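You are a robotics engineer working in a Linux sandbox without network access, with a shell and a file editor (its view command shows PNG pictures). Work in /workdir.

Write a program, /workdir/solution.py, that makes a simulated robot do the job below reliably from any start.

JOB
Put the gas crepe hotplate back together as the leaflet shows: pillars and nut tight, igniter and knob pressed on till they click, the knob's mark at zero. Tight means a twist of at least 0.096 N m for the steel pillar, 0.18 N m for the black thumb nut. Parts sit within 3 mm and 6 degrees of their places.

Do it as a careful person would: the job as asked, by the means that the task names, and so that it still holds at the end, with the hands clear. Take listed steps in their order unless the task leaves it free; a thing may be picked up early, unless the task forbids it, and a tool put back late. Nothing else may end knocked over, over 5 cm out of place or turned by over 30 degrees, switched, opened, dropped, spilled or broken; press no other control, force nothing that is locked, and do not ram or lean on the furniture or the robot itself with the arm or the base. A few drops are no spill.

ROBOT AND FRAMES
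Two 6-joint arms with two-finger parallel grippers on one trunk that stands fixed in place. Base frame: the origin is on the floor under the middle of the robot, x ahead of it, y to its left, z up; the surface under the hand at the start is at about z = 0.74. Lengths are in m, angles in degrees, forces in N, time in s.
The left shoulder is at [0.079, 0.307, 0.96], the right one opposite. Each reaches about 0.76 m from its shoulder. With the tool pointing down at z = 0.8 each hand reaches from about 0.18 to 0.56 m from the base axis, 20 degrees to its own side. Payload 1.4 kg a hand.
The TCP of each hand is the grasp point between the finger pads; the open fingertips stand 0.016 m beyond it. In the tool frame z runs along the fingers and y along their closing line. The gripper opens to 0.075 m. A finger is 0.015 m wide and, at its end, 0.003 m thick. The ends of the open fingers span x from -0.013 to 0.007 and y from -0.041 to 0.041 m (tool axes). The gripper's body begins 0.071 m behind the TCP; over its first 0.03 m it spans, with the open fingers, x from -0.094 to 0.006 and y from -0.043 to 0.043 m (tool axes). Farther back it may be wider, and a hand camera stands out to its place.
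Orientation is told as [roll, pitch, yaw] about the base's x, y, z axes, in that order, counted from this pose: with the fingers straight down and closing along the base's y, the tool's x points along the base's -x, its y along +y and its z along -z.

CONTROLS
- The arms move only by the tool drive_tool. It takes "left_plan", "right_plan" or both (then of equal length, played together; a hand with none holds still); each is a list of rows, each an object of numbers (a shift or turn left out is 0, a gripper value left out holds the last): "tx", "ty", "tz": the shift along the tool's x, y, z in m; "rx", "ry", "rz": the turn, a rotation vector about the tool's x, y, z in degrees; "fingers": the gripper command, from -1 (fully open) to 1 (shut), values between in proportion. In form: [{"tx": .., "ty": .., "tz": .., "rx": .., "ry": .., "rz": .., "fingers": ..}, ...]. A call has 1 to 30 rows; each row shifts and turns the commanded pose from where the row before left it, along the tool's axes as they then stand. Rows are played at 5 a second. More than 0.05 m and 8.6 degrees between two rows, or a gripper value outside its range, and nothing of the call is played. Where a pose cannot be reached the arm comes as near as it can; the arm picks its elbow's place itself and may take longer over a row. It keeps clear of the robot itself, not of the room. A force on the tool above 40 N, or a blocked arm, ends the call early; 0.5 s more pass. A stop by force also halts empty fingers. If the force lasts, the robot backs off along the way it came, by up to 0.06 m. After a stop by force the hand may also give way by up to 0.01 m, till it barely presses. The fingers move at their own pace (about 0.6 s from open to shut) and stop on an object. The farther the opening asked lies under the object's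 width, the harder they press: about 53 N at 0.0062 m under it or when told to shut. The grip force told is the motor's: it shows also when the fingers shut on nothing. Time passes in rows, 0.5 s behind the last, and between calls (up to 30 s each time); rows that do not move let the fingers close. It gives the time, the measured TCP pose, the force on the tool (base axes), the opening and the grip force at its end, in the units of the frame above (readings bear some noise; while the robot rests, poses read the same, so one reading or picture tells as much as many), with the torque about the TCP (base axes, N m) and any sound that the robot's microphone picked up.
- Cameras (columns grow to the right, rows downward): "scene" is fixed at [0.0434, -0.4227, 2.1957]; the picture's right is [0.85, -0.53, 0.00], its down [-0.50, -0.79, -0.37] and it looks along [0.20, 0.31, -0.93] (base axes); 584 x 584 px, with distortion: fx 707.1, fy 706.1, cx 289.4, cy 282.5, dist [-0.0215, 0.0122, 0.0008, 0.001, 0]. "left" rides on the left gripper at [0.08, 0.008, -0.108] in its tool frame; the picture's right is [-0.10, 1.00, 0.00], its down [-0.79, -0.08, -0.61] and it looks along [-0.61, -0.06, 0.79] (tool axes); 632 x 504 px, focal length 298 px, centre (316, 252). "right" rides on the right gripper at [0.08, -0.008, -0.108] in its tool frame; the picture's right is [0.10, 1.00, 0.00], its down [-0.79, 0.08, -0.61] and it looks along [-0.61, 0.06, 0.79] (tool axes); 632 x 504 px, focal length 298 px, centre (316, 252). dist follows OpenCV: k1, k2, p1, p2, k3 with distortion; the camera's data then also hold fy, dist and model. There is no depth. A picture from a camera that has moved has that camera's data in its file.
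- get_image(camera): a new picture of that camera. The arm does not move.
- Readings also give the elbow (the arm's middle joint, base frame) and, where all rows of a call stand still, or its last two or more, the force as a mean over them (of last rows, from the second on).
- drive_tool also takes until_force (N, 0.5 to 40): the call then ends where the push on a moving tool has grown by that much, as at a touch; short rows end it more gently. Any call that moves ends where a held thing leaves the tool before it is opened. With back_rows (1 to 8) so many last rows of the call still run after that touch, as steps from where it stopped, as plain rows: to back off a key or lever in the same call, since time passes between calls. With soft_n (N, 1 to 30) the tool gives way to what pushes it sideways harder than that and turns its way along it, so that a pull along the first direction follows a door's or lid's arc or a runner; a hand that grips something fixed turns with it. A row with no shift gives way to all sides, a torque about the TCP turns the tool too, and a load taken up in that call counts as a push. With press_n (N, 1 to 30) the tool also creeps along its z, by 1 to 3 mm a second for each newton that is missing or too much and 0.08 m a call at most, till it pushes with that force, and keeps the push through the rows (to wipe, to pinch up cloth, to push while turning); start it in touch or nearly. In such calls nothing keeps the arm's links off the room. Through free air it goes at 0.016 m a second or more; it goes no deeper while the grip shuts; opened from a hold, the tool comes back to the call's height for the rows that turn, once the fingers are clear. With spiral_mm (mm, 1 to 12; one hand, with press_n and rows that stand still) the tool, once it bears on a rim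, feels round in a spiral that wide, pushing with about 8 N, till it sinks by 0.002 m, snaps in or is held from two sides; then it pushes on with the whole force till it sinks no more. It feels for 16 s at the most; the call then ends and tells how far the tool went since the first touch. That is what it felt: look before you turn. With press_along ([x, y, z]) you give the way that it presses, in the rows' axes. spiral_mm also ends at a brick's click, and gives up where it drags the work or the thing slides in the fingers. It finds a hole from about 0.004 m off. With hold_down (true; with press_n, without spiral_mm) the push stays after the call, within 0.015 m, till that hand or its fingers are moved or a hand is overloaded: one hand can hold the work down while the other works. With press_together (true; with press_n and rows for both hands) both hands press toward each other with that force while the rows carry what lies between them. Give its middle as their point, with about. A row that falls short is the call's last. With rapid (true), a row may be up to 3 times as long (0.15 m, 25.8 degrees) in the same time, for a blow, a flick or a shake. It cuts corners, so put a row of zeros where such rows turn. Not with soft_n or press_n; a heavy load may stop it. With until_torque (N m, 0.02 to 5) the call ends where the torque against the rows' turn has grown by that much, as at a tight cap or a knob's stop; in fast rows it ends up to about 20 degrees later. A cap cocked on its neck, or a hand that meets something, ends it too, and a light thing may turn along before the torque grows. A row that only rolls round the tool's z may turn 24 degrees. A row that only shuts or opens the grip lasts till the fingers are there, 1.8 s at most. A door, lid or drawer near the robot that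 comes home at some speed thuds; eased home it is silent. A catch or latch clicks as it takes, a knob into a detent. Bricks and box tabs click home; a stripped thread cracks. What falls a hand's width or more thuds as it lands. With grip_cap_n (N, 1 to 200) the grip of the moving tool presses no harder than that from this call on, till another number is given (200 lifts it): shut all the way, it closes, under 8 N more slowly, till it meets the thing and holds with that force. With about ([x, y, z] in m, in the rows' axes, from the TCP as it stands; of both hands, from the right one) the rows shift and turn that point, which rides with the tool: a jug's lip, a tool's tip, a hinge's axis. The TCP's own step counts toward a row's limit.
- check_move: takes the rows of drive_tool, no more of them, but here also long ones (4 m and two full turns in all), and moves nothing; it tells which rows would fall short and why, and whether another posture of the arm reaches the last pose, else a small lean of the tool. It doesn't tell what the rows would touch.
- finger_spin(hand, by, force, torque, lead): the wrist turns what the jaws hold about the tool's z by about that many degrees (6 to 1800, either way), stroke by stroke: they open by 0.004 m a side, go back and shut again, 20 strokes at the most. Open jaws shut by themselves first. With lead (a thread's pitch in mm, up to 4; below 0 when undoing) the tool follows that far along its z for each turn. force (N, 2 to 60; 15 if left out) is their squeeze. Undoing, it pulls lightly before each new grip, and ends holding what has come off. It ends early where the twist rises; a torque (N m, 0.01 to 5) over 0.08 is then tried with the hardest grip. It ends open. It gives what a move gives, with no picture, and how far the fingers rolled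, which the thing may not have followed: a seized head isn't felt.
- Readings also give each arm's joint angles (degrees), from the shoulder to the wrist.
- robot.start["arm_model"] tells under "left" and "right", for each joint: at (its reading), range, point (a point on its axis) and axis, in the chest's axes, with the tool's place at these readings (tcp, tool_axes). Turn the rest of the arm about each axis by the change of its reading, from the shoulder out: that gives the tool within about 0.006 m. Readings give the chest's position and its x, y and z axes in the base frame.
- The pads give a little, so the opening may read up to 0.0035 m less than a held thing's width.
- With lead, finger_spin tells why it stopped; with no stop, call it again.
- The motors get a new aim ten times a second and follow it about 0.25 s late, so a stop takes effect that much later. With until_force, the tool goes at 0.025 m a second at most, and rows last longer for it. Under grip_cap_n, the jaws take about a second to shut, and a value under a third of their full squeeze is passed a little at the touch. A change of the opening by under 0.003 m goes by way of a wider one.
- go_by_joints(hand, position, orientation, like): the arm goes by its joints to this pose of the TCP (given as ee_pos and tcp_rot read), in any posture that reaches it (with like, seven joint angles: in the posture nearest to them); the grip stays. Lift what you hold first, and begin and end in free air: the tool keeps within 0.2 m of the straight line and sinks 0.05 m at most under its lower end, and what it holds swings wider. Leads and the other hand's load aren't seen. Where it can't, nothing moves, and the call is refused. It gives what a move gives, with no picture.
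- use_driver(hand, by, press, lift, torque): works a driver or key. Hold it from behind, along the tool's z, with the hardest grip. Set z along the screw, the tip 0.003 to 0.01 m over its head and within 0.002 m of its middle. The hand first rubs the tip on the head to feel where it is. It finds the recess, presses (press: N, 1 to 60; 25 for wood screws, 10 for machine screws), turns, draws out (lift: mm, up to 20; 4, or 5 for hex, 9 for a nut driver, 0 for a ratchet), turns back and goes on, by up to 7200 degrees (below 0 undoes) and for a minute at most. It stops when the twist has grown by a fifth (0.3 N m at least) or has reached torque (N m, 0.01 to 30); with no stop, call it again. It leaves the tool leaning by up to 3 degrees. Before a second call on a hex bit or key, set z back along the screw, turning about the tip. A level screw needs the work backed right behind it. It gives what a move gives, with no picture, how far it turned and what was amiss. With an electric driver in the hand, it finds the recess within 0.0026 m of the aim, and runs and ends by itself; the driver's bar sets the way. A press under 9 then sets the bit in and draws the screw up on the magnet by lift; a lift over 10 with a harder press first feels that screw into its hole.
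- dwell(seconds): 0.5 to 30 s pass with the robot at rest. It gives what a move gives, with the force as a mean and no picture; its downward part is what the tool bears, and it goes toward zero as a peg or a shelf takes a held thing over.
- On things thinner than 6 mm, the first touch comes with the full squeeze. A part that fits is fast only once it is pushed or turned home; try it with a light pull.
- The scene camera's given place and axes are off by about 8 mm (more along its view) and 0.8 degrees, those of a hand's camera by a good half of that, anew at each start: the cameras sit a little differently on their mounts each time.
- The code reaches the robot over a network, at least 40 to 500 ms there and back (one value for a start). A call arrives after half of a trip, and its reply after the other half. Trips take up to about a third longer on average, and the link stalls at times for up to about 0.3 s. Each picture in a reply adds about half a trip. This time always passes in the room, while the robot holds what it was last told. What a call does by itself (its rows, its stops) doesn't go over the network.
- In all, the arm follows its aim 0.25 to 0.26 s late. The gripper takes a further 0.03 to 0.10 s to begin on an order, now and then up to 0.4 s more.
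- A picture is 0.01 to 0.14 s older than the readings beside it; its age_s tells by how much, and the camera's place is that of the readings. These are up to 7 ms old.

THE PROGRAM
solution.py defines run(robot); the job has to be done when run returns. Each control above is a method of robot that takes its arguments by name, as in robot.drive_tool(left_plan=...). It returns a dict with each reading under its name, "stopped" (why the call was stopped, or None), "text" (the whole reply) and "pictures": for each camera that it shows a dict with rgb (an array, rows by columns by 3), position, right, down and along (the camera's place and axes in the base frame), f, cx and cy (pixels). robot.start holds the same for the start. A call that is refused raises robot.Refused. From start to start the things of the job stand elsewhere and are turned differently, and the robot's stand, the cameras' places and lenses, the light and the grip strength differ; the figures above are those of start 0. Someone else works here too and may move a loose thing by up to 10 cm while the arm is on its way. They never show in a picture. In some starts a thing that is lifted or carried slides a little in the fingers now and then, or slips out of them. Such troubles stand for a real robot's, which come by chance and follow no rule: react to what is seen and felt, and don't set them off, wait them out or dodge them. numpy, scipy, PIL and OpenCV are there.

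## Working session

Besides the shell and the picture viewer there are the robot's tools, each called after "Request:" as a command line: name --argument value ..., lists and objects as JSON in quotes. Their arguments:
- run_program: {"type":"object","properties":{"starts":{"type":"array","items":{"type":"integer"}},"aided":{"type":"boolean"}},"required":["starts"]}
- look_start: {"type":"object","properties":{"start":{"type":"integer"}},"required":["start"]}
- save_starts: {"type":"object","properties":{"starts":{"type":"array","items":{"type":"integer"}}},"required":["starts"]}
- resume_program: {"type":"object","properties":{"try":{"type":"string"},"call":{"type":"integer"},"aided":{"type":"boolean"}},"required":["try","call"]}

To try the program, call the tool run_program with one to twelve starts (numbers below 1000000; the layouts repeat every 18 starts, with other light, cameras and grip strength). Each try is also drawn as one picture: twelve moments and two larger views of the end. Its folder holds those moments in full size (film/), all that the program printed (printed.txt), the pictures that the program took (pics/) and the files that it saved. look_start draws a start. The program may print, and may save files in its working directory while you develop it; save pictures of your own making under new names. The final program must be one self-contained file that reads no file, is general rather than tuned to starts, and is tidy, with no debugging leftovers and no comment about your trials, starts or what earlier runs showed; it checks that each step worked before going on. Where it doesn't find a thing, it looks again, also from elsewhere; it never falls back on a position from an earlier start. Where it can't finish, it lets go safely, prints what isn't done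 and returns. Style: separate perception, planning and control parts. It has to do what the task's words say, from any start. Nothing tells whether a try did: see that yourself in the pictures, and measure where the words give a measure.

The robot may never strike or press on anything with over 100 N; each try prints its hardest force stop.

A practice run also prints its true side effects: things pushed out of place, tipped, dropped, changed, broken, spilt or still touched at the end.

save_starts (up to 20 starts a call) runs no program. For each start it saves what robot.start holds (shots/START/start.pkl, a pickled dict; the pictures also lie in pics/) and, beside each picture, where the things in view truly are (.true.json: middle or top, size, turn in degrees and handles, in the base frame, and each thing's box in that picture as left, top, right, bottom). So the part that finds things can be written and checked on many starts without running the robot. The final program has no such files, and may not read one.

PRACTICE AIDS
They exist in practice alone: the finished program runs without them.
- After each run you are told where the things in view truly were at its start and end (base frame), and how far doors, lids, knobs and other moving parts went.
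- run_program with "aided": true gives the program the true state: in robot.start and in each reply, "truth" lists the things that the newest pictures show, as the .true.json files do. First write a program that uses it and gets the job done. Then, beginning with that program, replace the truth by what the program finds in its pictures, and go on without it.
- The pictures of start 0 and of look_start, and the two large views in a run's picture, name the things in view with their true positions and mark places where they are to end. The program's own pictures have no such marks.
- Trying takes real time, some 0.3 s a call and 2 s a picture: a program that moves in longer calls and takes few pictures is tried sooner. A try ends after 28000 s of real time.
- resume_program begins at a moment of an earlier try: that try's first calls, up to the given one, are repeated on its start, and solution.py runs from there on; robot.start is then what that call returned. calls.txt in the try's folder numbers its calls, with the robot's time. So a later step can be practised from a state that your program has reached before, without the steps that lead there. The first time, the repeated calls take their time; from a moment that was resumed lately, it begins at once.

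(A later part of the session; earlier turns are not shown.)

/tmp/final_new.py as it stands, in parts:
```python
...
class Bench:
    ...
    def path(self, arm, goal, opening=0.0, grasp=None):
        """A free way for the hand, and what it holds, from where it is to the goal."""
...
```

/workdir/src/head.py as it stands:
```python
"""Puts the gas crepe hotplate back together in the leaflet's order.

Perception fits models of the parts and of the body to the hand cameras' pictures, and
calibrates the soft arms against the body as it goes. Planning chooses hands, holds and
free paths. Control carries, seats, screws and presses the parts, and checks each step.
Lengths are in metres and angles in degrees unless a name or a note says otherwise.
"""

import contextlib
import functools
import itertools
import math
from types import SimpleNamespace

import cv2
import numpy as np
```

```bash
cd /workdir; sed -n 2640,3176p solution.py
```

```text
            after = anew if not after or (anew.share > after.share + 0.2 and anew.agree > after.agree + 4) else after
        if after.share < (0.33 if thing.seat is None else 0.2):
            raise Astray(thing)
        thing.pose = levelled(after.pose)
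        return after.at(thing.pose)

    def reach_round(self, hand, thing, hold, yaw):
        """Brings the open fingers round a thing, once two pictures agree on where it is. Returns the arm and the thing's track."""
        bench, arm, way = self.bench, self.bench.take_arm(hand), hold.way_out(thing.pose, yaw)
        self.focus, planned = (hand, hold.at(thing.pose, yaw)), thing.middle

        def above(height):
            tool = hold.at(thing.pose, yaw)
            return within_reach(arm.linkage, tool.shifted(way * height), tool if height < 0.035 else None)

        opening = max(hold.opening, 0.03 * hold.drags)
        arm.settle(*bench.path(arm, above(HOVER + 0.025), opening), opening=opening, tries=1)
        track = self.watch(arm, thing)
        for _ in range(3):
            if length((thing.middle - planned)[:2]) > 0.012:
                raise Setback(f"a {thing.kind.name} has been moved")
            before = thing.middle
            arm.settle(above(HOVER - 0.01), tries=2, within=2.0)
            track = self.watch(arm, thing, track)
            if length(thing.middle - before) < 0.004:
                break
        else:
            raise Astray(thing)
        if hold.drags:
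            arm.grip(10)
        arm.settle(*[above(height) for height in np.linspace(HOVER - 0.018, 0.0, 5)], tries=3, shake=0.8, within=1.2)
        if arm.pose.p[2] < above(0.0).p[2] - 0.003:
            arm.settle(above(0.0), tries=3, shake=0.8, within=2.0)
        if length(arm.pose.p - above(0.0).p) > 0.005:
            raise Setback(f"the fingers do not get round a {thing.kind.name}")
        return arm, track

    def centre(self, arm, leg, track):
        """A last look from between the open fingers, and a last small move if it calls for one."""
        thing, view = leg.thing, arm.picture()
        after = track.loosened(CAMERA_PLAY, arm.pose).fitted(view, self.bench.surroundings(thing, view))
        if after.share < 0.45:
            return track
        thing.pose = levelled(after.pose)
        if length(after.middle - track.middle) > 0.002:
            arm.settle(leg.hold.at(thing.pose, leg.yaw), tries=1, shake=0.6)
        return after.at(thing.pose)

    def take_hold(self, leg):
        arm, track = self.reach_round(leg.hand, leg.thing, leg.hold, leg.yaw)
        grasp = self.grasp = Grasp(arm, leg, self.centre(arm, leg, track) if leg.thing.seat is None else track)
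        arm.grip(leg.hold.force)
        if not grasp.firm:
            raise Astray(leg.thing)
        return grasp, arm

    def pick(self, leg):
        thing, (grasp, arm) = leg.thing, self.take_hold(leg)
        view = arm.picture()
        grasp.refit(view, self.bench.surroundings(thing, view), CLOSING)
        thing.seat, start = None, arm.pose
        if thing.kind in WEIGHTS:
            for share in (0.5, 1.0):
                grasp.bear(WEIGHTS[thing.kind] * (1 - share))
                arm.move(*[start.raised(0.007 * share)] * 2, shift=0.003, turn=0.7)
        arm.move(*column(arm.linkage, start, start.p[2] + 0.03, 0.008), shift=0.01)

    def let_go(self, arm, opening, way=UP):
        """Opens the fingers and draws them off the part."""
        arm.relax()
        arm.open(opening)
        self.grasp, start = None, arm.pose
        arm.creep(*[within_reach(arm.linkage, start.shifted(way * height), start if height < 0.04 else None)
                    for height in np.linspace(0.006, HOVER + 0.005, 9)], rest=1)

    def release(self):
        grasp = self.grasp
        grasp.thing.pose = grasp.pose
        self.let_go(grasp.arm, grasp.hold.opening, grasp.hold.way_out(grasp.pose, grasp.yaw))

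    def drag(self, leg):
        """Draws a far part nearer under the flat of the fingers."""
        thing, shift = leg.thing, leg.goal.p - leg.thing.pose.p
        arm, _ = self.reach_round(leg.hand, thing, leg.hold, leg.yaw)
        start = leg.hold.at(thing.pose, leg.yaw).raised(-0.002)
        arm.load = (-UP * (3.0 + 1.5 * WEIGHTS.get(thing.kind, 0.0)), [-0.003, 0.0, 0.016])
        arm.creep(*[start] * 4)
        arm.creep(*[start.shifted(shift * share) for share in np.linspace(0, 1, 24)], shake=0.4)
        thing.pose = thing.pose.shifted((arm.pose.p - start.p) * [1, 1, 0])
        arm.load, end = None, start.shifted(shift)
        arm.creep(*[end.raised(height) for height in np.linspace(0.0, HOVER, 9)])

    def slide_body(self, leg):
        """Pulls the body by its post, ever harder, till it has come the way."""
        shift = leg.goal.p - leg.thing.pose.p
        _, arm = self.take_hold(leg)
        start, come = arm.pose, 0.0
        for force in np.arange(3.0, 24.0, 1.5):
            arm.load = (unit(shift) * force, [-0.003, 0.0, 0.008])
            arm.creep(*[start.shifted(shift * share) for share in np.linspace(come, min(come + 0.4, 1.0), 6)], shake=0.4)
            come = (arm.pose.p - start.p) @ shift / (shift @ shift)
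            if come > 0.93:
                break
        arm.relax()
        shift = (arm.pose.p - start.p) * [1, 1, 0]
        self.bench.calibration.put_body(self.bench.calibration.body.shifted(shift), 3, 3)
        self.let_go(arm, leg.hold.opening + 0.01)

    def turn_burner(self, leg):
        """Turns the burner on its post by one of its nozzles."""
        _, arm = self.take_hold(leg)
        start, end = arm.pose, leg.goal @ leg.thing.pose.inv() @ arm.pose
        arm.settle(*[start.blend(end, share) for share in np.linspace(0.2, 1, 5)], shake=0.6, within=1.5)
        burner = self.bench.seated(BURNER)
        burner.pose = leg.goal @ leg.thing.pose.inv() @ burner.pose
        self.let_go(arm, leg.hold.opening)

    def aim_at(self, goal, seated):
        """Looks where the seat truly is and how the part lies in the fingers. Returns the goal, and whether the part was well seen."""
        grasp, bench = self.grasp, self.bench
        if not grasp.firm:
            raise Astray(grasp.thing)
        view, grasp.thing.pose = grasp.arm.picture(), grasp.pose
        matched = seated and bench.sight(grasp.arm, view, grasp.thing, SLACK.get(grasp.thing.kind, 0.0))
        grasp.sighted, grasp.thing.pose = grasp.sighted or matched, grasp.pose
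        seen = grasp.refit(view, bench.surroundings(grasp.thing, view))
        grasp.spare_elbow(goal.raised(FITS[grasp.thing.kind][0]))
        if seated and grasp.thing.kind is CAP:
            grasp.thing.blot_out(view)
            nozzle = min(self.see_burner(view, 2.0).apply(NOZZLES), key=lambda point: length(point - goal.p))
            goal = Pose([*nozzle[:2], goal.p[2]], goal.R)
        return goal, seen

    def see_burner(self, view, turn):
        """The seated burner's pose in a view; it has likely turned by no more than about so many degrees."""
        burner = self.bench.seated(BURNER)
        for spin in (turn, 15.0):
            seen = Track(BURNER, burner.pose).loosened((0.8, 0.8, 0.4, 0.3, 0.3, spin)).fitted(
                view, self.bench.neighbours(burner), (5, 3, 2), 200 * (spin > 2))
            if seen.share > 0.3:
                burner.pose = Pose(burner.pose.p, rot_z(seen.pose.yaw))
                return seen.pose
        return burner.pose

    def lower(self, goal):
        """Lowers the part in stages over the goal, as far as it follows. Returns its height over the goal."""
        grasp, level = self.grasp, self.grasp.height_over(goal)
        while level > -0.004:
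            aimed = level - 0.009
            level = grasp.creep(goal, np.linspace(level, aimed, 6)[1:])
            if level > aimed + 0.004:
                halted, level = level, grasp.press(goal, level, TOUCH)
                if level > halted - 0.0015:
                    break
        return level

    def feel_on(self, goal):
        """Lowers the part onto its peg; where it lands on top, it is dabbed about till it sinks. Tells whether it did."""
        grasp, (peg, enough) = self.grasp, FITS[self.grasp.thing.kind]
        hunt = Hunt(grasp.track.at(grasp.pose).foot_covariance + np.eye(2) * (1.0 if grasp.sighted else 2.0) ** 2)
        level, aim, lag = self.lower(goal), np.zeros(3), np.zeros(3)
        for _ in range(DABS):
            landed = (grasp.pose.p - goal.p) * [1, 1, 0]
            if not enough <= level < peg + 0.007 or length(landed - aim) > 0.009:
                break
            lag += 0.5 * (landed - aim - lag)
            aim = hunt.next_after(landed) - lag
            trial = goal.shifted(aim)
            grasp.creep(trial, level + np.array([4, 6, 5, 5, 4, 3, 2, 1, 0, -1]) / 1000, shake=0.7)
            if grasp.press(trial, level, TOUCH) < level - 0.0015:
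                level = self.lower(trial)
        return level < enough

    def lift_off(self, goal, height):
        """Raises the part from where it rests to this height over the goal. Tells whether it came, or is fast on its peg."""
        grasp = self.grasp
        for pull in (0.0, 2.0, 5.0):
            grasp.bear(-pull)
            level = grasp.height_over(goal)
            level = grasp.creep(goal, [*np.arange(level, height, 0.004), max(level, height)], rest=1)
            grasp.bear(0.0)
            if level > height - 0.006:
                return True
        return False

    def see_from(self, lookout, spread):
        """Measures the held part against the body in a picture from the other hand. Tells whether both were well seen."""
        grasp, view = self.grasp, lookout.picture()
        if not grasp.firm:
            raise Astray(grasp.thing)
        grasp.thing.pose = grasp.pose
        matched = self.bench.sight(lookout, view, grasp.thing)
        seen = grasp.track.at(grasp.pose).loosened(spread).fitted(view, self.bench.guards, (7, 5, 3, 2), 400)
        if not matched or seen.share < 0.42 or seen.agree < 25:
            return False
        grasp.track, grasp.in_tool = seen, grasp.arm.pose.inv() @ seen.pose
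        return True

    def guide_down(self, goal):
        """The plate hides the body from the hand that holds it, so the other hand watches it go down. Tells whether that could be done."""
        grasp, arm = self.grasp, self.grasp.arm
        with self.bench.lookout() as lookout:
            if not lookout or not self.see_from(lookout, (5, 5, 4, 1.2, 1.2, 2)):
                return False
            creep = unit((arm.pose.p - grasp.pose.p) * [1, 1, 0]) * PLATE_CREEP
            aim = goal.shifted(-2 * creep)
            for attempt in range(4):
                grasp.bear(0.0)
                for height, tries in ((0.014, 2), (0.007, 2), (0.003, 1)):
                    arm.settle(grasp.tool_for(aim.raised(height)), within=0.8, shake=0.8, tries=tries, shift=0.004)
                    self.see_from(lookout, (1.2, 1.2, 1.2, 0.6, 0.6, 0.7))
                grasp.creep(aim, [0.003, 0.002, 0.001, 0.0, 0.0])
                arm.relax()
                self.see_from(lookout, (1.5, 1.5, 3.0, 1.0, 1.0, 0.7))
                off = grasp.pose.shifted(creep).minus(goal)
                if length(off[:2]) < 1.5 + 0.2 * attempt and off[2] < 3 and abs(off[5]) < 3:
                    break
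                aim = aim.shifted(np.clip(off[:3], -2, 2) * [-0.0006, -0.0006, 0.0])
        return True

    def place(self, goal, seated):
        """Carries the held part over its goal and lowers it till it sits. Returns where the goal proved to be."""
        grasp, kind = self.grasp, self.grasp.thing.kind
        arm, peg = grasp.arm, FITS[kind][0] if seated else 0.0
        grasp.spare_elbow(goal.raised(peg))
        self.focus, focus = None, (arm.hand, grasp.tool_for(goal))
        try:
            arm.settle(*self.bench.path(arm, grasp.tool_for(goal.raised(peg + 0.026)), grasp=grasp), tries=1, shift=0.03)
        finally:
            self.focus = focus if grasp.firm else None
        (goal, seen_high), arm.sounds = self.aim_at(goal, seated), ""
        if seated and kind is PLATE and self.guide_down(goal):
            return goal
        for _ in range(2):
            arm.settle(within_reach(arm.linkage, grasp.tool_for(goal.raised(peg + 0.008))), tries=2, within=1.5)
            goal, seen_low = self.aim_at(goal, seated)
            if seated and not (seen_high or seen_low or grasp.thing.setbacks):
                raise Setback(f"a {kind.name} is not seen in the fingers")
            if seated and not grasp.sighted and not self.bench.body_checked and kind not in (PLATE, KNOB):
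                raise Setback("the hotplate's body is not seen where it was")
            arm.settle(grasp.tool_for(goal.raised(peg + 0.004)), within=0.9, shake=0.9)
            if not seated:
                self.lower(goal)
            elif length((grasp.pose.p - goal.p)[:2]) > 0.006:
                break
            if not seated or self.feel_on(goal) or not self.lift_off(goal, peg + 0.01):
                return goal
        raise Setback(f"a {kind.name} does not go on")

    def click(self, goal):
        """Presses the held part home, ever harder, till it is heard to click."""
        grasp, arm = self.grasp, self.grasp.arm

        def clicked():
            return "snap" in arm.sounds or "click" in arm.sounds

        for force in (4, 6, 9, 12, 15, 19):
            if not clicked():
                grasp.press(goal, -0.002, force)
        if not clicked() and self.lift_off(goal, FITS[grasp.thing.kind][0] + 0.01):
            raise Setback(f"a {grasp.thing.kind.name} does not click home")

    def reach_for_stroke(self, thing, backward=False):
        """Brings the open fingers round a threaded part. Returns the arm, its hold, and the turn and the tool's poses of one stroke."""
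        space = self.bench.space.without(thing)
        thing.pose = self.bench.calibration.body @ thing.seat.raised(0.0012)
        plans = {hand: plan_stroke(linkage, thing.kind, thing.pose, space) for hand, linkage in self.bench.linkages.items()}
        hand = max(HANDS, key=lambda hand: plans[hand][0] if plans[hand] else -math.inf)
        if not plans[hand]:
            raise Setback(f"a {thing.kind.name} cannot be turned")
        _, hold, first, last = plans[hand]
        yaws = np.linspace(first, last, 2 + int((first - last) / 8.2))[::-1 if backward else 1]
        arm, _ = self.reach_round(hand, thing, hold, yaws[0])
        return arm, hold, first - last, [hold.at(thing.pose, yaw) for yaw in yaws]

    def slacken(self, thing):
        """Undoes a tight part by a short stroke."""
        arm, hold, _, stroke = self.reach_for_stroke(thing, backward=True)
        arm.grip(200)
        arm.move(*stroke[1:7])
        self.let_go(arm, hold.opening)

    def screw(self, thing):
        """Screws a part down stroke by stroke, till it resists the full twist at once.

        Stops that come too early are the joints' own friction; then it takes more twist to stop a stroke."""
        needed, twist = THREADS[thing.kind]
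        arm, hold, swing, stroke = self.reach_for_stroke(thing)

        def grip_force():
            return THREAD_GRIP + 6 * max(0.0, 1 + (thing.screwed - needed) / 200)

        arm.grip(grip_force())
        resisted, doubts, limit = 0, 0, thing.screwed + 1.6 * needed
        while thing.screwed < limit and resisted < 8:
            if abs(arm.opening - hold.width) > 0.008:
                raise Astray(thing)
            stopped = arm.turn(*stroke[1:], torque=twist * 2 ** min(doubts // 2, 3))
            reached = int(np.argmin([length(vec_of(pose.R.T @ arm.pose.R)) for pose in stroke]))
            turned = reached * swing / (len(stroke) - 1)
            thing.screwed += turned
            doubts += stopped and thing.screwed < needed
            resisted = resisted * (turned < 20) + 1 if stopped else 0
            tight = thing.screwed > needed and resisted >= (4 if doubts > 1 else 2)
            if tight or (doubts > 1 and thing.screwed > 1.3 * needed):
                break
            arm.regrip(*stroke[reached::-1], opening=hold.opening, force=grip_force())
        self.let_go(arm, hold.opening)
        if thing.screwed >= limit:
            raise Setback(f"a {thing.kind.name} does not get tight")

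    def check(self, thing):
        """Where a part that was put on its seat is, seen from the hand that left it or else from elsewhere."""
        bench, arm, poses, best = self.bench, self.bench.arm, [], (thing, 0.0)
        spread = (2, 2, 2, 1.5, 1.5, 4) if thing.kind is PLATE else (0.7, 0.7, 2.0, 0.5, 0.5, 8)
        for attempt in range(3):
            if attempt or thing.kind is PLATE:
                target = bench.calibration.body.apply([-0.09, 0.0, 0.07]) if thing.kind is PLATE else thing.middle
                view = bench.look_at(arm.hand, target, 0.22, poses, floor=0.15)
            else:
                view = arm.picture()
            if view:
                matched = bench.sight(arm, view)
                seen = Track(thing.kind, thing.pose).loosened(spread).fitted(view, bench.surroundings(thing, view), (7, 5, 3, 2), 400)
                best = max(best, (seen, seen.share * (1.0 if matched else 0.7)), key=lambda fit: fit[1])
            if best[1] > 0.45:
                break
        if best[1] < 0.3:
            thing.seat, thing.fast, thing.screwed = None, False, 0.0
            raise Astray(thing)
        return best[0].pose


# ======================================================================================
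# The job, step by step as the leaflet lists it
# ======================================================================================

ATTEMPTS = 7
TROUBLES = (Setback, ValueError, LookupError, ArithmeticError, cv2.error)

# For parts that have play on their seats: how far off (mm, degrees of tilt, degrees of turn) they may be left.
LEEWAY = {BURNER: (9.0, 9.0, 2.0), PLATE: (2.3, 1.3, 4.5), KNOB: (9.0, 9.0, 5.5)}


class Askew(Setback):
    """A part was seen to sit badly; it only has to be set anew."""


class Job:
    def __init__(self, robot):
        self.bench = Bench(robot)
        self.hands, self.part, self.body_slid = Hands(self.bench), None, False

    def choose_leg(self, kind, seat):
        """The next leg of the loose part that is easiest to bring to this seat."""
        bench, body = self.bench, self.bench.calibration.body

        def rank(thing):
            return length(thing.pose.p - (body @ seat).p) > 0.015, thing.setbacks, thing.pose.tilt > 45, length(thing.middle - body.p)

        for _ in range(2):
            loose = [thing for thing in bench.things if thing.kind is kind and thing.seat is None]
            for thing in sorted(loose, key=rank):
                leg = Route(bench.linkages, thing, body @ seat, bench.space, bench.border).first_leg()
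                if leg:
                    return leg
            bench.things = [thing for thing in bench.things if thing not in loose]
            bench.search(kind, loose[0].middle if loose else None)
        raise Missing(f"no {kind.name} is within reach")

    def carry(self, kind, seat):
        """Takes a loose part to this seat, or to a stop on its way there."""
        hands, leg = self.hands, self.choose_leg(kind, seat)
        thing = self.part = leg.thing
        if leg.hold.drags:
            hands.drag(leg)
            if length(self.bench.find_anew(thing).middle - thing.middle) > 0.02:
                self.bench.shunned.append(hands.focus)
            return
        fallen = thing.pose.tilt > 45
        hands.pick(leg)
        goal = hands.place(leg.goal, leg.final)
        if leg.final and kind in (IGNITER, KNOB):
            hands.click(goal)
        hands.release()
        thing.pose, thing.seat = (goal, seat) if leg.final else (goal, None)
        self.bench.calibration.bare &= not (leg.final and kind is SHIELD)
        self.bench.shunned.clear()
        if kind is KNOB and fallen and not goal.lies:
            self.bench.find_anew(thing)

    def approve(self, thing):
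        """Takes a part as fast if it is seen to sit well; else it is to be set anew."""
        seen = self.hands.check(thing)
        shift, tilt, turn = LEEWAY.get(thing.kind, (5.0, math.inf, math.inf))
        off = seen.minus(thing.pose)
        thing.fast = length(off[:3]) < shift and length(off[3:5]) < tilt and abs(off[5]) < turn
        if not thing.fast:
            thing.pose, thing.seat = seen, None
            raise Askew(f"the {thing.kind.name} sits askew")
        if thing.kind in LEEWAY:
            thing.pose = seen if thing.kind is PLATE else Pose(thing.pose.p, rot_z(seen.yaw))

    def tighten(self, thing):
        """Screws a part tight; if it is then seen to stand proud of its seat, it is screwed on."""
        for _ in range(2):
            self.hands.screw(thing)
            thing.pose = self.bench.calibration.body @ thing.seat
            proud = self.hands.check(thing).minus(thing.pose)[2]
            if proud < 2.3:
                break
            thing.screwed = max(0.0, THREADS[thing.kind][0] - 360 * proud)
        else:
            print(f"A {thing.kind.name} will not turn further, but seems to stand {proud:.0f} mm proud.")

    def burner_turn(self):
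        """The leg that turns the burner back if it has crept round under the nut, else None."""
        bench, burner, view = self.bench, self.bench.seated(BURNER), self.bench.arm.picture()
        bench.sight(bench.arm, view)
        turn = (bench.calibration.body.yaw + burner.seat.yaw - self.hands.see_burner(view, 5.0).yaw + 30) % 60 - 30
        return plan_burner_turn(bench.linkages, burner, turn, bench.space) if abs(turn) > LEEWAY[BURNER][2] else None

    def fasten(self, thing):
        """Makes a threaded part tight, the nut with the burner straight under it."""
        self.tighten(thing)
        for _ in range(3 if thing.kind is NUT else 0):
            if self.burner_turn() is None:
                break
            self.hands.slacken(thing)
            for _ in range(3):
                leg = self.burner_turn()
                if leg is None:
                    break
                self.hands.turn_burner(leg)
            self.tighten(thing)
        thing.fast = True

    def clear_hand(self):
        """Gets the hand clear after a setback; what it holds is put down on the table."""
        bench, hands = self.bench, self.hands
        arm, grasp = bench.arm, hands.grasp
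        if grasp and grasp.firm and grasp.thing.seat is None:
            grasp.bear(0.0)
            space = bench.space.without(grasp.thing)
            goal = plan_put_down(arm.linkage, grasp.thing.kind, grasp.in_tool, grasp.hold.opening, space, bench.border) or grasp.origin
            hands.place(goal, False)
            hands.release()
            grasp.thing.pose = goal
        elif grasp:
            hands.release()
        else:
            hands.let_go(arm, arm.opening + 0.012 * arm.squeezing)

    def recover(self, trouble):
        """Clears the hand, and looks for the part that has gone astray or else at the body."""
        bench, hands, grasp = self.bench, self.hands, self.hands.grasp
        if bench.busy is None or not bench.things or isinstance(trouble, Askew):
            return
        lost = grasp.thing if grasp and not grasp.firm else getattr(trouble, "thing", None)
        if hands.focus and (grasp or not lost):
            bench.shunned.append(hands.focus)
        if self.part:
            self.part.setbacks += 1
        hands.focus = None
        self.clear_hand()
        if lost not in bench.things or lost.seat is not None:
            bench.locate_body(bench.busy)
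        if lost in bench.things and lost.seat is not None:
            hands.check(lost)
        elif lost in bench.things:
            bench.find_anew(lost).setbacks = lost.setbacks - 1
        elif grasp and grasp.thing.seat is None and grasp.thing.kind in TWO_ENDED:
            bench.examine(grasp.thing)

    def mount(self, kind, seat):
        """Brings a part of this kind to its seat and fastens it."""
        bench = self.bench
        for _ in range(5):
            if not any(thing.seat is seat for thing in bench.things):
                self.carry(kind, seat)
        thing = next((thing for thing in bench.things if thing.seat is seat), None)
        if thing is None:
            raise Setback(f"a {kind.name} does not get to its seat")
        if kind in THREADS:
            self.fasten(thing)
        else:
            self.approve(thing)

    def shift_body(self):
        """Slides the body a little if a stud is too far off to screw a pillar on, or if it bars the way to a far part."""
        leg = None if self.body_slid else plan_body_shift(self.bench.linkages, self.bench.calibration.body, self.bench.space)
        if leg:
            self.hands.slide_body(leg)
            self.body_slid = True
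            self.bench.locate_body(leg.hand, 3, 3)

    def insist(self, step, *details):
        """Does a step; after a setback it clears up and tries anew."""
        trouble, patience, self.bench.body_checked = None, ATTEMPTS, False
        self.bench.shunned.clear()
        while patience > 0:
            try:
                if trouble:
                    self.recover(trouble)
                return step(*details)
            except TROUBLES as setback:
                trouble, patience = setback, patience - (4 if isinstance(setback, Missing) else 1)
        raise trouble

    def work(self):
        self.insist(self.bench.survey)
        self.insist(self.shift_body)
        for kind, seats in SEATS.items():
            for seat in seats:
                self.insist(self.mount, kind, seat)
        self.bench.park(self.bench.busy)

    def give_up(self, trouble):
        """Lets go safely and tells what is left to do."""
        for step in (self.clear_hand, lambda: self.bench.park(self.bench.busy)):
            try:
                if self.bench.busy:
                    step()
            except TROUBLES as setback:
                print(f"While clearing up: {setback}.")
        done = [thing.kind for thing in self.bench.things if thing.seat is not None and thing.fast]
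        left = [f"{len(seats) - done.count(kind)} x {kind.name}" for kind, seats in SEATS.items() if done.count(kind) < len(seats)]
        print(f"Not finished, because {trouble}. Still to be fitted: {', '.join(left) or 'nothing'}.")


def run(robot):
    job = Job(robot)
    try:
        job.work()
        print("The hotplate is put together.")
    except TROUBLES as trouble:
        job.give_up(trouble)
```

```bash
cd /workdir; cat dev/mode.py dev/modeH.py dev/build.py; cat dev/exE.py | head -60; ls src; grep -n "def plan_stroke" -A48 solution.py; grep -n "^HOLDS" -B32 -A16 solution.py
```

```text
def MODE(job,B): pass
def MODE(job,B): pass
def run(robot):
    import traceback
    robot=DBG.robot=Rec(robot); DBG.f=open('trace.txt','w'); job=Job(robot); b=job.bench; DBG.limit=900
    try:
        job.insist(b.survey); dev_plan(job)
        job.insist(job.shift_body)
        b.guards=[Thing(PILLAR,b.calibration.body@s) for s in SEATS[PILLAR]]
        far=sorted([t for t in b.things if t.kind in DRAGS and reach_to(t.pose.p)>0.70],key=lambda t:-reach_to(t.pose.p))
        dbg('far',repr([(t.kind.name,round(reach_to(t.pose.p),3)) for t in far]))
        for t in far[:1]:
            kind=t.kind
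            others=[o for o in b.things if o.kind is kind and o is not t]
            for o in others: o.setbacks=9
            def step():
                for _ in range(5):
                    leg=job.choose_leg(kind,SEATS[kind][0])
                    if leg.hold.drags: job.carry(kind,SEATS[kind][0]); continue
                    dbg('== pick',leg.hand,leg.cost,leg.thing.pose.p*1000)
                    job.part=leg.thing; job.hands.pick(leg); job.clear_hand(); return
                raise Setback('no pick')
            job.insist(step)
        if job.body_slid:
            leg=job.choose_leg(PLATE,SEATS[PLATE][0]); dbg('== plate',leg.hand,leg.cost,leg.final)
            o=leg.thing.pose; job.hands.pick(leg); job.hands.place(o,False); job.hands.release()
        b.park(b.busy); print('done',robot.t)
    except TROUBLES as e: dbg('!! GIVE UP',repr(e)); job.give_up(e)
    except Exception as e: dbg(traceback.format_exc()); print('FAIL',robot.t,repr(e))
import sys,glob
parts=['/workdir/src/head.py']+sorted(glob.glob('/workdir/src/[a-y]_*.py'))+['/workdir/dev/'+a for a in sys.argv[1:]]
open('/workdir/solution.py','w').write('\n\n'.join(open(p).read().strip('\n')+'\n' for p in parts))
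np.set_printoptions(precision=1,suppress=True,linewidth=200)
DBG=SimpleNamespace(robot=None,f=None,k=0,truth=[],skip=[],loose=[],failed=[],limit=2800)
def dbg(*a,view=None,things=()):
    tag=''
    if view is not None:
        DBG.k+=1; tag='#%d'%DBG.k
        im=cv2.resize(view.rgb.astype(np.uint8),None,fx=2,fy=2,interpolation=cv2.INTER_CUBIC)
        for t in things:
            uv=view.project(t.pose.apply(t.kind.outline(t.pose.inv().apply(view.camera.p)).points))
            for u,ok in zip(uv,view.shows(uv)):
                if np.abs(u).max()<3000: cv2.circle(im,tuple(int(x) for x in np.rint(((u+.5)*2-.5)*8)),8,(0,255,0) if ok else (255,0,255),-1,cv2.LINE_AA,3)
        os.makedirs('dbg',exist_ok=True); cv2.imwrite('dbg/%03d.jpg'%DBG.k,im[...,::-1],[1,88])
        DBG.robot.note(k=DBG.k,tag=a[0],camera=(view.camera.p,view.camera.R),mount=(view.mount.p,view.mount.R),things=[(t.kind.name,t.pose.p,t.pose.R) for t in things])
    print(DBG.robot.n,'%.0fs'%DBG.robot.t,*[np.round(np.array(x,float),2).tolist() if isinstance(x,list) else x for x in a],tag,file=DBG.f,flush=True)
def tru(bench,thing):
    """estimate minus truth (mm), both relative to the body"""
    T=DBG.robot.truth; B=[t for t in T if t['name']=='hotplate body'] or [t for t in DBG.robot.start.get('truth',[]) if t['name']=='hotplate body']
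    L=[t for t in T if t['name']==thing.kind.name]
    if not B or not L: return ''
    R=rot_z(B[0]['yaw']+90); b=bench.calibration.body
    shift=b.p-(np.r_[B[0]['centre'][:2],.74]+R@[.0205,0,0])
    t=min(L,key=lambda t:length(np.array(t['centre'])+shift-thing.middle))
    return 'tru %s T%d Y%d z%.0f'%((thing.middle-shift-t['centre'])*1000,t['tilt'],t['yaw'],t['foot_top_z'][0]*1000-740)
def dev_plan(job):
    b=job.bench; B=b.calibration.body
    dbg('survey',len(b.things),'table %.1f'%(b.table*1000),B.p*1000,'%.1f'%B.yaw,' '.join('%s %.2f'%(t.kind.name.split()[-1][:3],t.merit) for t in b.things))
    pickle.dump((B.p,B.R,[(t.kind.name,t.pose.p,t.pose.R,t.merit) for t in b.things],b.border,b.calibration.x),open('found.pkl','wb'))
    MODE(job,B)
def run(robot):
    import traceback
    robot=DBG.robot=Rec(robot); DBG.f=open('trace.txt','w'); job=Job(robot)
    try: job.work(); print("done",robot.t,DBG.failed)
    except TROUBLES as e: dbg('!! GIVE UP',repr(e)); job.give_up(e)
    except Exception as e: dbg(traceback.format_exc()); print('FAIL',robot.t,repr(e))
a_kin.py
b_vision.py
c_shapes.py
d_calib.py
e_parts.py
f_find.py
g_track.py
head.py
k_space.py
l_plan.py
m_motion.py
p_bench.py
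q_hand.py
r_job.py
1979:def plan_stroke(linkage, kind, pose, space):
1980-    """The hold with the widest free swing about a part's axis: its worth, itself, and the yaws at which its strokes begin and end."""
1981-    options = []
1982-    for hold in HOLDS[kind]:
1983-        balls = gripper_balls(hold.opening)
1984-        costs = tool_costs(linkage, [hold.at(pose, yaw) for yaw in range(0, 360, 5)], balls, space, (0.0,), 0.005)
1985-        free = costs < min(costs.min() + 1.6, 1e9)
1986-        for start in np.nonzero(free & ~np.roll(free, 1))[0]:
1987-            run = int(np.argmin(np.roll(free, -start))) - 1
1988-            middle, half = 5 * start + 2.5 * run, min(2.5 * run, 100)
1989-            if run > 2:
1990-                options.append((math.log(half) - 0.25 * costs.min() - 0.06 * hold.blindness, hold, middle + half, middle - half))
1991-    return max(options, key=lambda option: option[0], default=None)
1992-
1993-
1994-def reach_to(point):
1995-    return min(length((point - arm_base(hand))[:2]) for hand in HANDS)
1996-
1997-
1998-def hemmed_in(linkages, thing, body):
1999-    """Whether the body, once its pillars stand, keeps the hands from the straight way to a far part."""
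2000-    def cost(*obstacles):
2001-        space = Space(body.p[2], obstacles)
2002-        pinches = [hold_costs(linkage, HOLDS[thing.kind], thing.pose, space).min() for linkage in linkages.values()]
2003-        return min(pinches + [leg.cost for linkage in linkages.values() for leg in drag_legs(linkage, thing, space)])
2004-
2005-    if thing.kind not in DRAGS or thing.pose.tilt > 45 or reach_to(thing.pose.p) < DRAG_REACH:
2006-        return False
2007-    hemmed = cost(Thing(BODY, body), *(Thing(PILLAR, body @ seat) for seat in SEATS[PILLAR]))
2008-    return hemmed > DRAG_COST + 1.5 and hemmed > cost() + 1.0
2009-
2010-
2011-def body_shifts(linkages, body, space):
2012-    """The shifts of the body that would help, best first: toward the arms if a stud is too far off, else out of the way to a far part."""
2013-    studs = body.apply([seat.p for seat in SEATS[PILLAR]])
2014-    rim = body.apply(np.concatenate([solid.corners for solid in BODY.solids[1:5]]) * [1, 1, 0] + UP * 0.01)
2015-    others = [thing for thing in space.things if thing.kind is not BODY]
2016-
2017-    def farthest(shift):
2018-        return max(map(reach_to, studs + shift))
2019-
2020-    def room(shift):
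2021-        return min(other.distance(rim + shift * share).min() for other in others for share in (0.5, 0.75, 1.0))
2022-
2023-    shifts = [bearing(a) * BODY_SHIFT * share for a in range(70, 291, 5) for share in (1.0, 0.85, 0.7)]
2024-    if farthest(0.0) > STROKE_REACH:
2025-        return sorted((shift for shift in shifts if farthest(shift) < farthest(0.0) - 0.01 and room(shift) > 0.005), key=farthest)
2026-    for thing in others:
2027-        if hemmed_in(linkages, thing, body):
1759-        tips = np.interp(np.abs(leans), (70, 90, 100, 120), (0.016, 0.012, 0.012, 0.015))
1760-        return [Hold(kind, pinch(UP * (height + 0.012 * (60 < lean < 80)), lean, (-0.003, tip))) for lean, tip in zip(leans, tips)]
1761-    if kind is POST:
1762-        return [Hold(kind, pinch(UP * height, lean, (-0.003, 0.008))) for lean in (30, 37, 44, 50, 55)]
1763-    if kind is PLATE:
1764-        return [Hold(kind, HANDLES[0] @ Pose(R=rot_z(turn)) @ pinch(np.array([HANDLE_LEG, 0, -0.031]), lean, (-0.002, 0.0165)),
1765-                     abs(lean - 20) / 30) for turn in (0, 180) for lean in (5, 15, 25, 35, 45)]
1766-    corners = [(lean, (-0.003 + 0.007 * np.clip(lean / 30, -1, 1), 0.017)) for lean in (-38, -30, -20, -10, 0, 10, 20, 30, 37, 44, 50, 54)]
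1767-    if kind is SHIELD:
1768-        walls = [Pose([0.0, side * 0.077, height], rot_x(-side * SHIELD_FLARE)) for side in (-1, 1)]
1769-        return [Hold(kind, wall @ pinch(np.zeros(3), lean, pad)) for lean, pad in corners for wall in walls]
1770-    across = [pinch(UP * kind.height / 2, lean, (-0.003, 0.012)) for lean in (-105, -90, 90, 105) if kind in (SLEEVE, NUT, CAP, KNOB)]
1771-    upended = [kind.end_for_end @ pinch(np.array([-0.003, 0.0, height]), lean, (0.004, 0.017)) for lean in (37, 44, 50) if kind in TWO_ENDED]
1772-    aside = [Hold(kind, pinch(UP * (height + 0.004), lean, (-0.010, 0.016)), 1.0) for lean in (12, 14, 16) if kind is KNOB]
1773-    return [Hold(kind, tool) for tool in [pinch(UP * height, lean, pad) for lean, pad in corners] + across + upended] + aside
1774-
1775-
1776-def drags_of(kind):
1777-    """The shut fingers, hooked over the far edge of a part's top or into its bore: this reaches farther than any pinch.
1778-
1779-    A short hook may end up in the sleeve's bore, where steep fingers would tip it over."""
1780-    edge, top = (HUB_RADIUS, HUB_TOP) if kind is BURNER else (kind.profile[-1][0], kind.height)
1781-    hooks = [(edge, 0.007, 0.0), (edge, 0.003, 4.0)] + [(0.006, 0.0, 12.0)] * (kind in (SLEEVE, BURNER))
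1782-    holds = []
1783-    for (far, overhang, cost), lean, roll in itertools.product(hooks, (42, 48, 53, 57, 60, 63, 65), (-90, 90)):
1784-        R = tool_axes(0, lean) @ rot_z(roll)
1785-        underside = [-0.003, -math.copysign(0.0037, R[2, 1]), 0.016 - overhang / math.sin(math.radians(lean))]
1786-        steepness = max(63 - lean, 0) / 4 * (kind is SLEEVE)
1787-        holds.append(Hold(kind, Pose([far, 0.0, top] - R @ underside, R), cost * (1 + steepness), drags=True))
1788-    return holds
1789-
1790-
1791:HOLDS = {kind: holds_of(kind) for kind in GRIPS}
1792-DRAGS = {kind: drags_of(kind) for kind in (SLEEVE, BURNER, NUT, CAP, KNOB)}
1793-
1794-
1795-def tool_costs(linkage, tools, balls, space, rises=(0.0, 0.02, 0.045), lift=0.015):
1796-    """How awkward it is to bring the tool down to each pose, the last lift of the way straight; infinite where it cannot be done.
1797-
1798-    An elbow that is nearly straight is dear, because the motors then sense forces that are not there; after trouble it is dearer."""
1799-    leans = np.array([angle_between(tool.R[:, 2], -UP) for tool in tools])
1800-    margins = np.array([linkage.margin(linkage.joints(tool)) if lean < 72 else 0 for tool, lean in zip(tools, leans)])
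1801-    costs, good = np.full(len(tools), math.inf), np.nonzero(margins > 1.5)[0]
1802-    if len(good):
1803-        tools = [tools[k] for k in good]
1804-        lifted = np.array([linkage.joints(tool.raised(lift)) for tool in tools])
1805-        margins = np.minimum(margins[good], [linkage.margin(q) for q in lifted])
1806-        bends = np.minimum(lifted[:, 2], [linkage.joints(tool)[2] for tool in tools])
1807-        gap, floor = (np.reshape(gaps, (len(good), -1)).min(1) for gaps in space.gaps(balls, [t.raised(z) for t in tools for z in rises]))
```

```bash
cd /workdir; cat runs/031_start236/calls.txt | sed -n 500,711p | awk '{printf "%s:%s:%s  ", $1,$2,substr($4,1,1)} END {print ""}'; python3 - <<'E'
from PIL import Image, ImageDraw
import glob,os
fs=sorted(glob.glob('runs/031_start236/pics/*.png'))
print(len(fs), [os.path.basename(f)[:-4] for f in fs[-110:]])
E
```

```text
500:1255.9:d  501:1257.4:d  502:1260.6:d  503:1263.2:d  504:1263.7:g  505:1267.1:d  506:1267.5:g  507:1272.2:d  508:1272.6:g  509:1275.9:d  510:1276.4:g  511:1279.7:d  512:1280.1:g  513:1284.4:d  514:1284.8:g  515:1288.2:d  516:1288.7:g  517:1290.9:d  518:1291.4:g  519:1293.6:d  520:1294.1:g  521:1296.6:d  522:1297.0:g  523:1299.8:d  524:1300.4:g  525:1308.8:d  526:1309.3:g  527:1313.0:d  528:1313.5:g  529:1317.0:d  530:1317.4:g  531:1322.2:d  532:1322.7:g  533:1324.1:d  534:1324.5:g  535:1327.6:d  536:1328.0:g  537:1331.5:d  538:1332.0:g  539:1335.8:d  540:1336.2:g  541:1340.1:d  542:1340.5:g  543:1344.5:d  544:1345.0:g  545:1348.8:d  546:1349.3:g  547:1352.7:d  548:1353.2:g  549:1356.1:d  550:1356.7:g  551:1360.3:d  552:1360.8:g  553:1366.0:d  554:1366.5:g  555:1370.3:d  556:1370.8:g  557:1373.0:d  558:1373.5:g  559:1375.7:d  560:1376.3:g  561:1379.4:d  562:1379.9:g  563:1382.5:d  564:1383.0:g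  565:1391.6:d  566:1392.2:g  567:1396.0:d  568:1396.6:g  569:1400.0:d  570:1400.5:g  571:1405.4:d  572:1405.8:g  573:1409.0:d  574:1409.5:g  575:1412.9:d  576:1413.3:g  577:1417.6:d  578:1418.2:g  579:1421.8:d  580:1422.3:g  581:1426.1:d  582:1426.6:g  583:1430.4:d  584:1430.8:g  585:1434.3:d  586:1434.8:g  587:1437.7:d  588:1438.2:g  589:1441.8:d  590:1442.2:g  591:1447.6:d  592:1448.1:g  593:1452.0:d  594:1452.4:g  595:1454.7:d  596:1455.1:g  597:1457.3:d  598:1457.8:g  599:1460.9:d  600:1461.3:g  601:1464.0:d  602:1464.5:g  603:1473.0:d  604:1473.5:g  605:1477.4:d  606:1477.9:g  607:1481.4:d  608:1481.9:g  609:1486.5:d  610:1486.9:g  611:1490.0:d  612:1490.5:g  613:1494.0:d  614:1494.5:g  615:1498.8:d  616:1499.2:g  617:1503.0:d  618:1503.5:g  619:1505.2:d  620:1506.4:d  621:1509.6:d  622:1513.4:d  623:1513.8:g  624:1516.7:d  625:1517.2:g  626:1520.4:d  627:1520.8:g  628:1524.2:d  629:1524.7:g  630:1528.5:d  631:1529.0:g  632:1532.5:d  633:1533.0:g  634:1535.8:d  635:1536.4:g  636:1540.0:d  637:1540.5:g  638:1545.7:d  639:1546.2:g  640:1550.0:d  641:1550.6:g  642:1552.9:d  643:1553.4:g  644:1555.6:d  645:1556.0:g  646:1559.1:d  647:1559.5:g  648:1560.9:d  649:1561.4:g  650:1564.0:d  651:1564.5:g  652:1573.0:d  653:1573.4:g  654:1577.2:d  655:1577.7:g  656:1581.1:d  657:1581.6:g  658:1586.2:d  659:1586.7:g  660:1588.2:d  661:1588.6:g  662:1591.7:d  663:1592.2:g  664:1595.6:d  665:1596.0:g  666:1600.2:d  667:1600.7:g  668:1604.4:d  669:1605.0:g  670:1608.8:d  671:1609.3:g  672:1613.1:d  673:1613.7:g  674:1617.1:d  675:1617.6:g  676:1620.5:d  677:1621.0:g  678:1624.7:d  679:1625.2:g  680:1630.5:d  681:1630.9:g  682:1634.7:d  683:1635.2:g  684:1637.4:d  685:1637.9:g  686:1640.2:d  687:1640.7:g  688:1643.8:d  689:1644.3:g  690:1647.0:d  691:1647.4:g  692:1655.6:d  693:1656.1:g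  694:1659.9:d  695:1660.3:g  696:1663.8:d  697:1664.4:g  698:1669.1:d  699:1669.6:g  700:1672.6:d  701:1673.0:g  702:1676.5:d  703:1677.0:g  704:1681.2:d  705:1681.6:g  706:1685.3:d  707:1685.7:g  708:1687.9:d  709:1689.1:d  710:1692.3:d  711:1696.9:d  
200 ['518_right', '521_right', '524_right', '526_right', '546_right', '548_right', '551_right', '553_right', '555_right', '562_right', '564_right', '566_right', '568_right', '571_right', '573_right', '575_right', '577_right', '579_right', '581_right', '583_right', '585_right', '587_right', '589_right', '591_right', '593_right', '595_right', '597_right', '599_right', '601_right', '603_right', '606_right', '608_right', '610_right', '612_right', '614_right', '616_right', '618_right', '620_right', '622_right', '624_right', '626_right', '628_right', '630_right', '632_right', '634_right', '636_right', '638_right', '641_right', '643_right', '645_right', '647_right', '649_right', '651_right', '653_right', '655_right', '657_right', '659_right', '661_right', '663_right', '665_right', '667_right', '669_right', '671_right', '673_right', '675_right', '678_right', '680_right', '685_right', '687_right', '689_right', '691_right', '693_right', '695_right', '697_right', '699_right', '701_right', '703_right', '705_right', '707_right', '709_right', '711_right', '713_right', '715_right', '717_right', '720_right', '722_right', '724_right', '726_right', '728_right', '730_right', '732_right', '734_right', '736_right', '738_right', '740_right', '742_right', '744_right', '746_right', '748_right', '750_right', '752_right', '754_right', '756_right', '758_right', '761_right', '763_right', '765_right', '767_right', '769_right', '771_right']
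```

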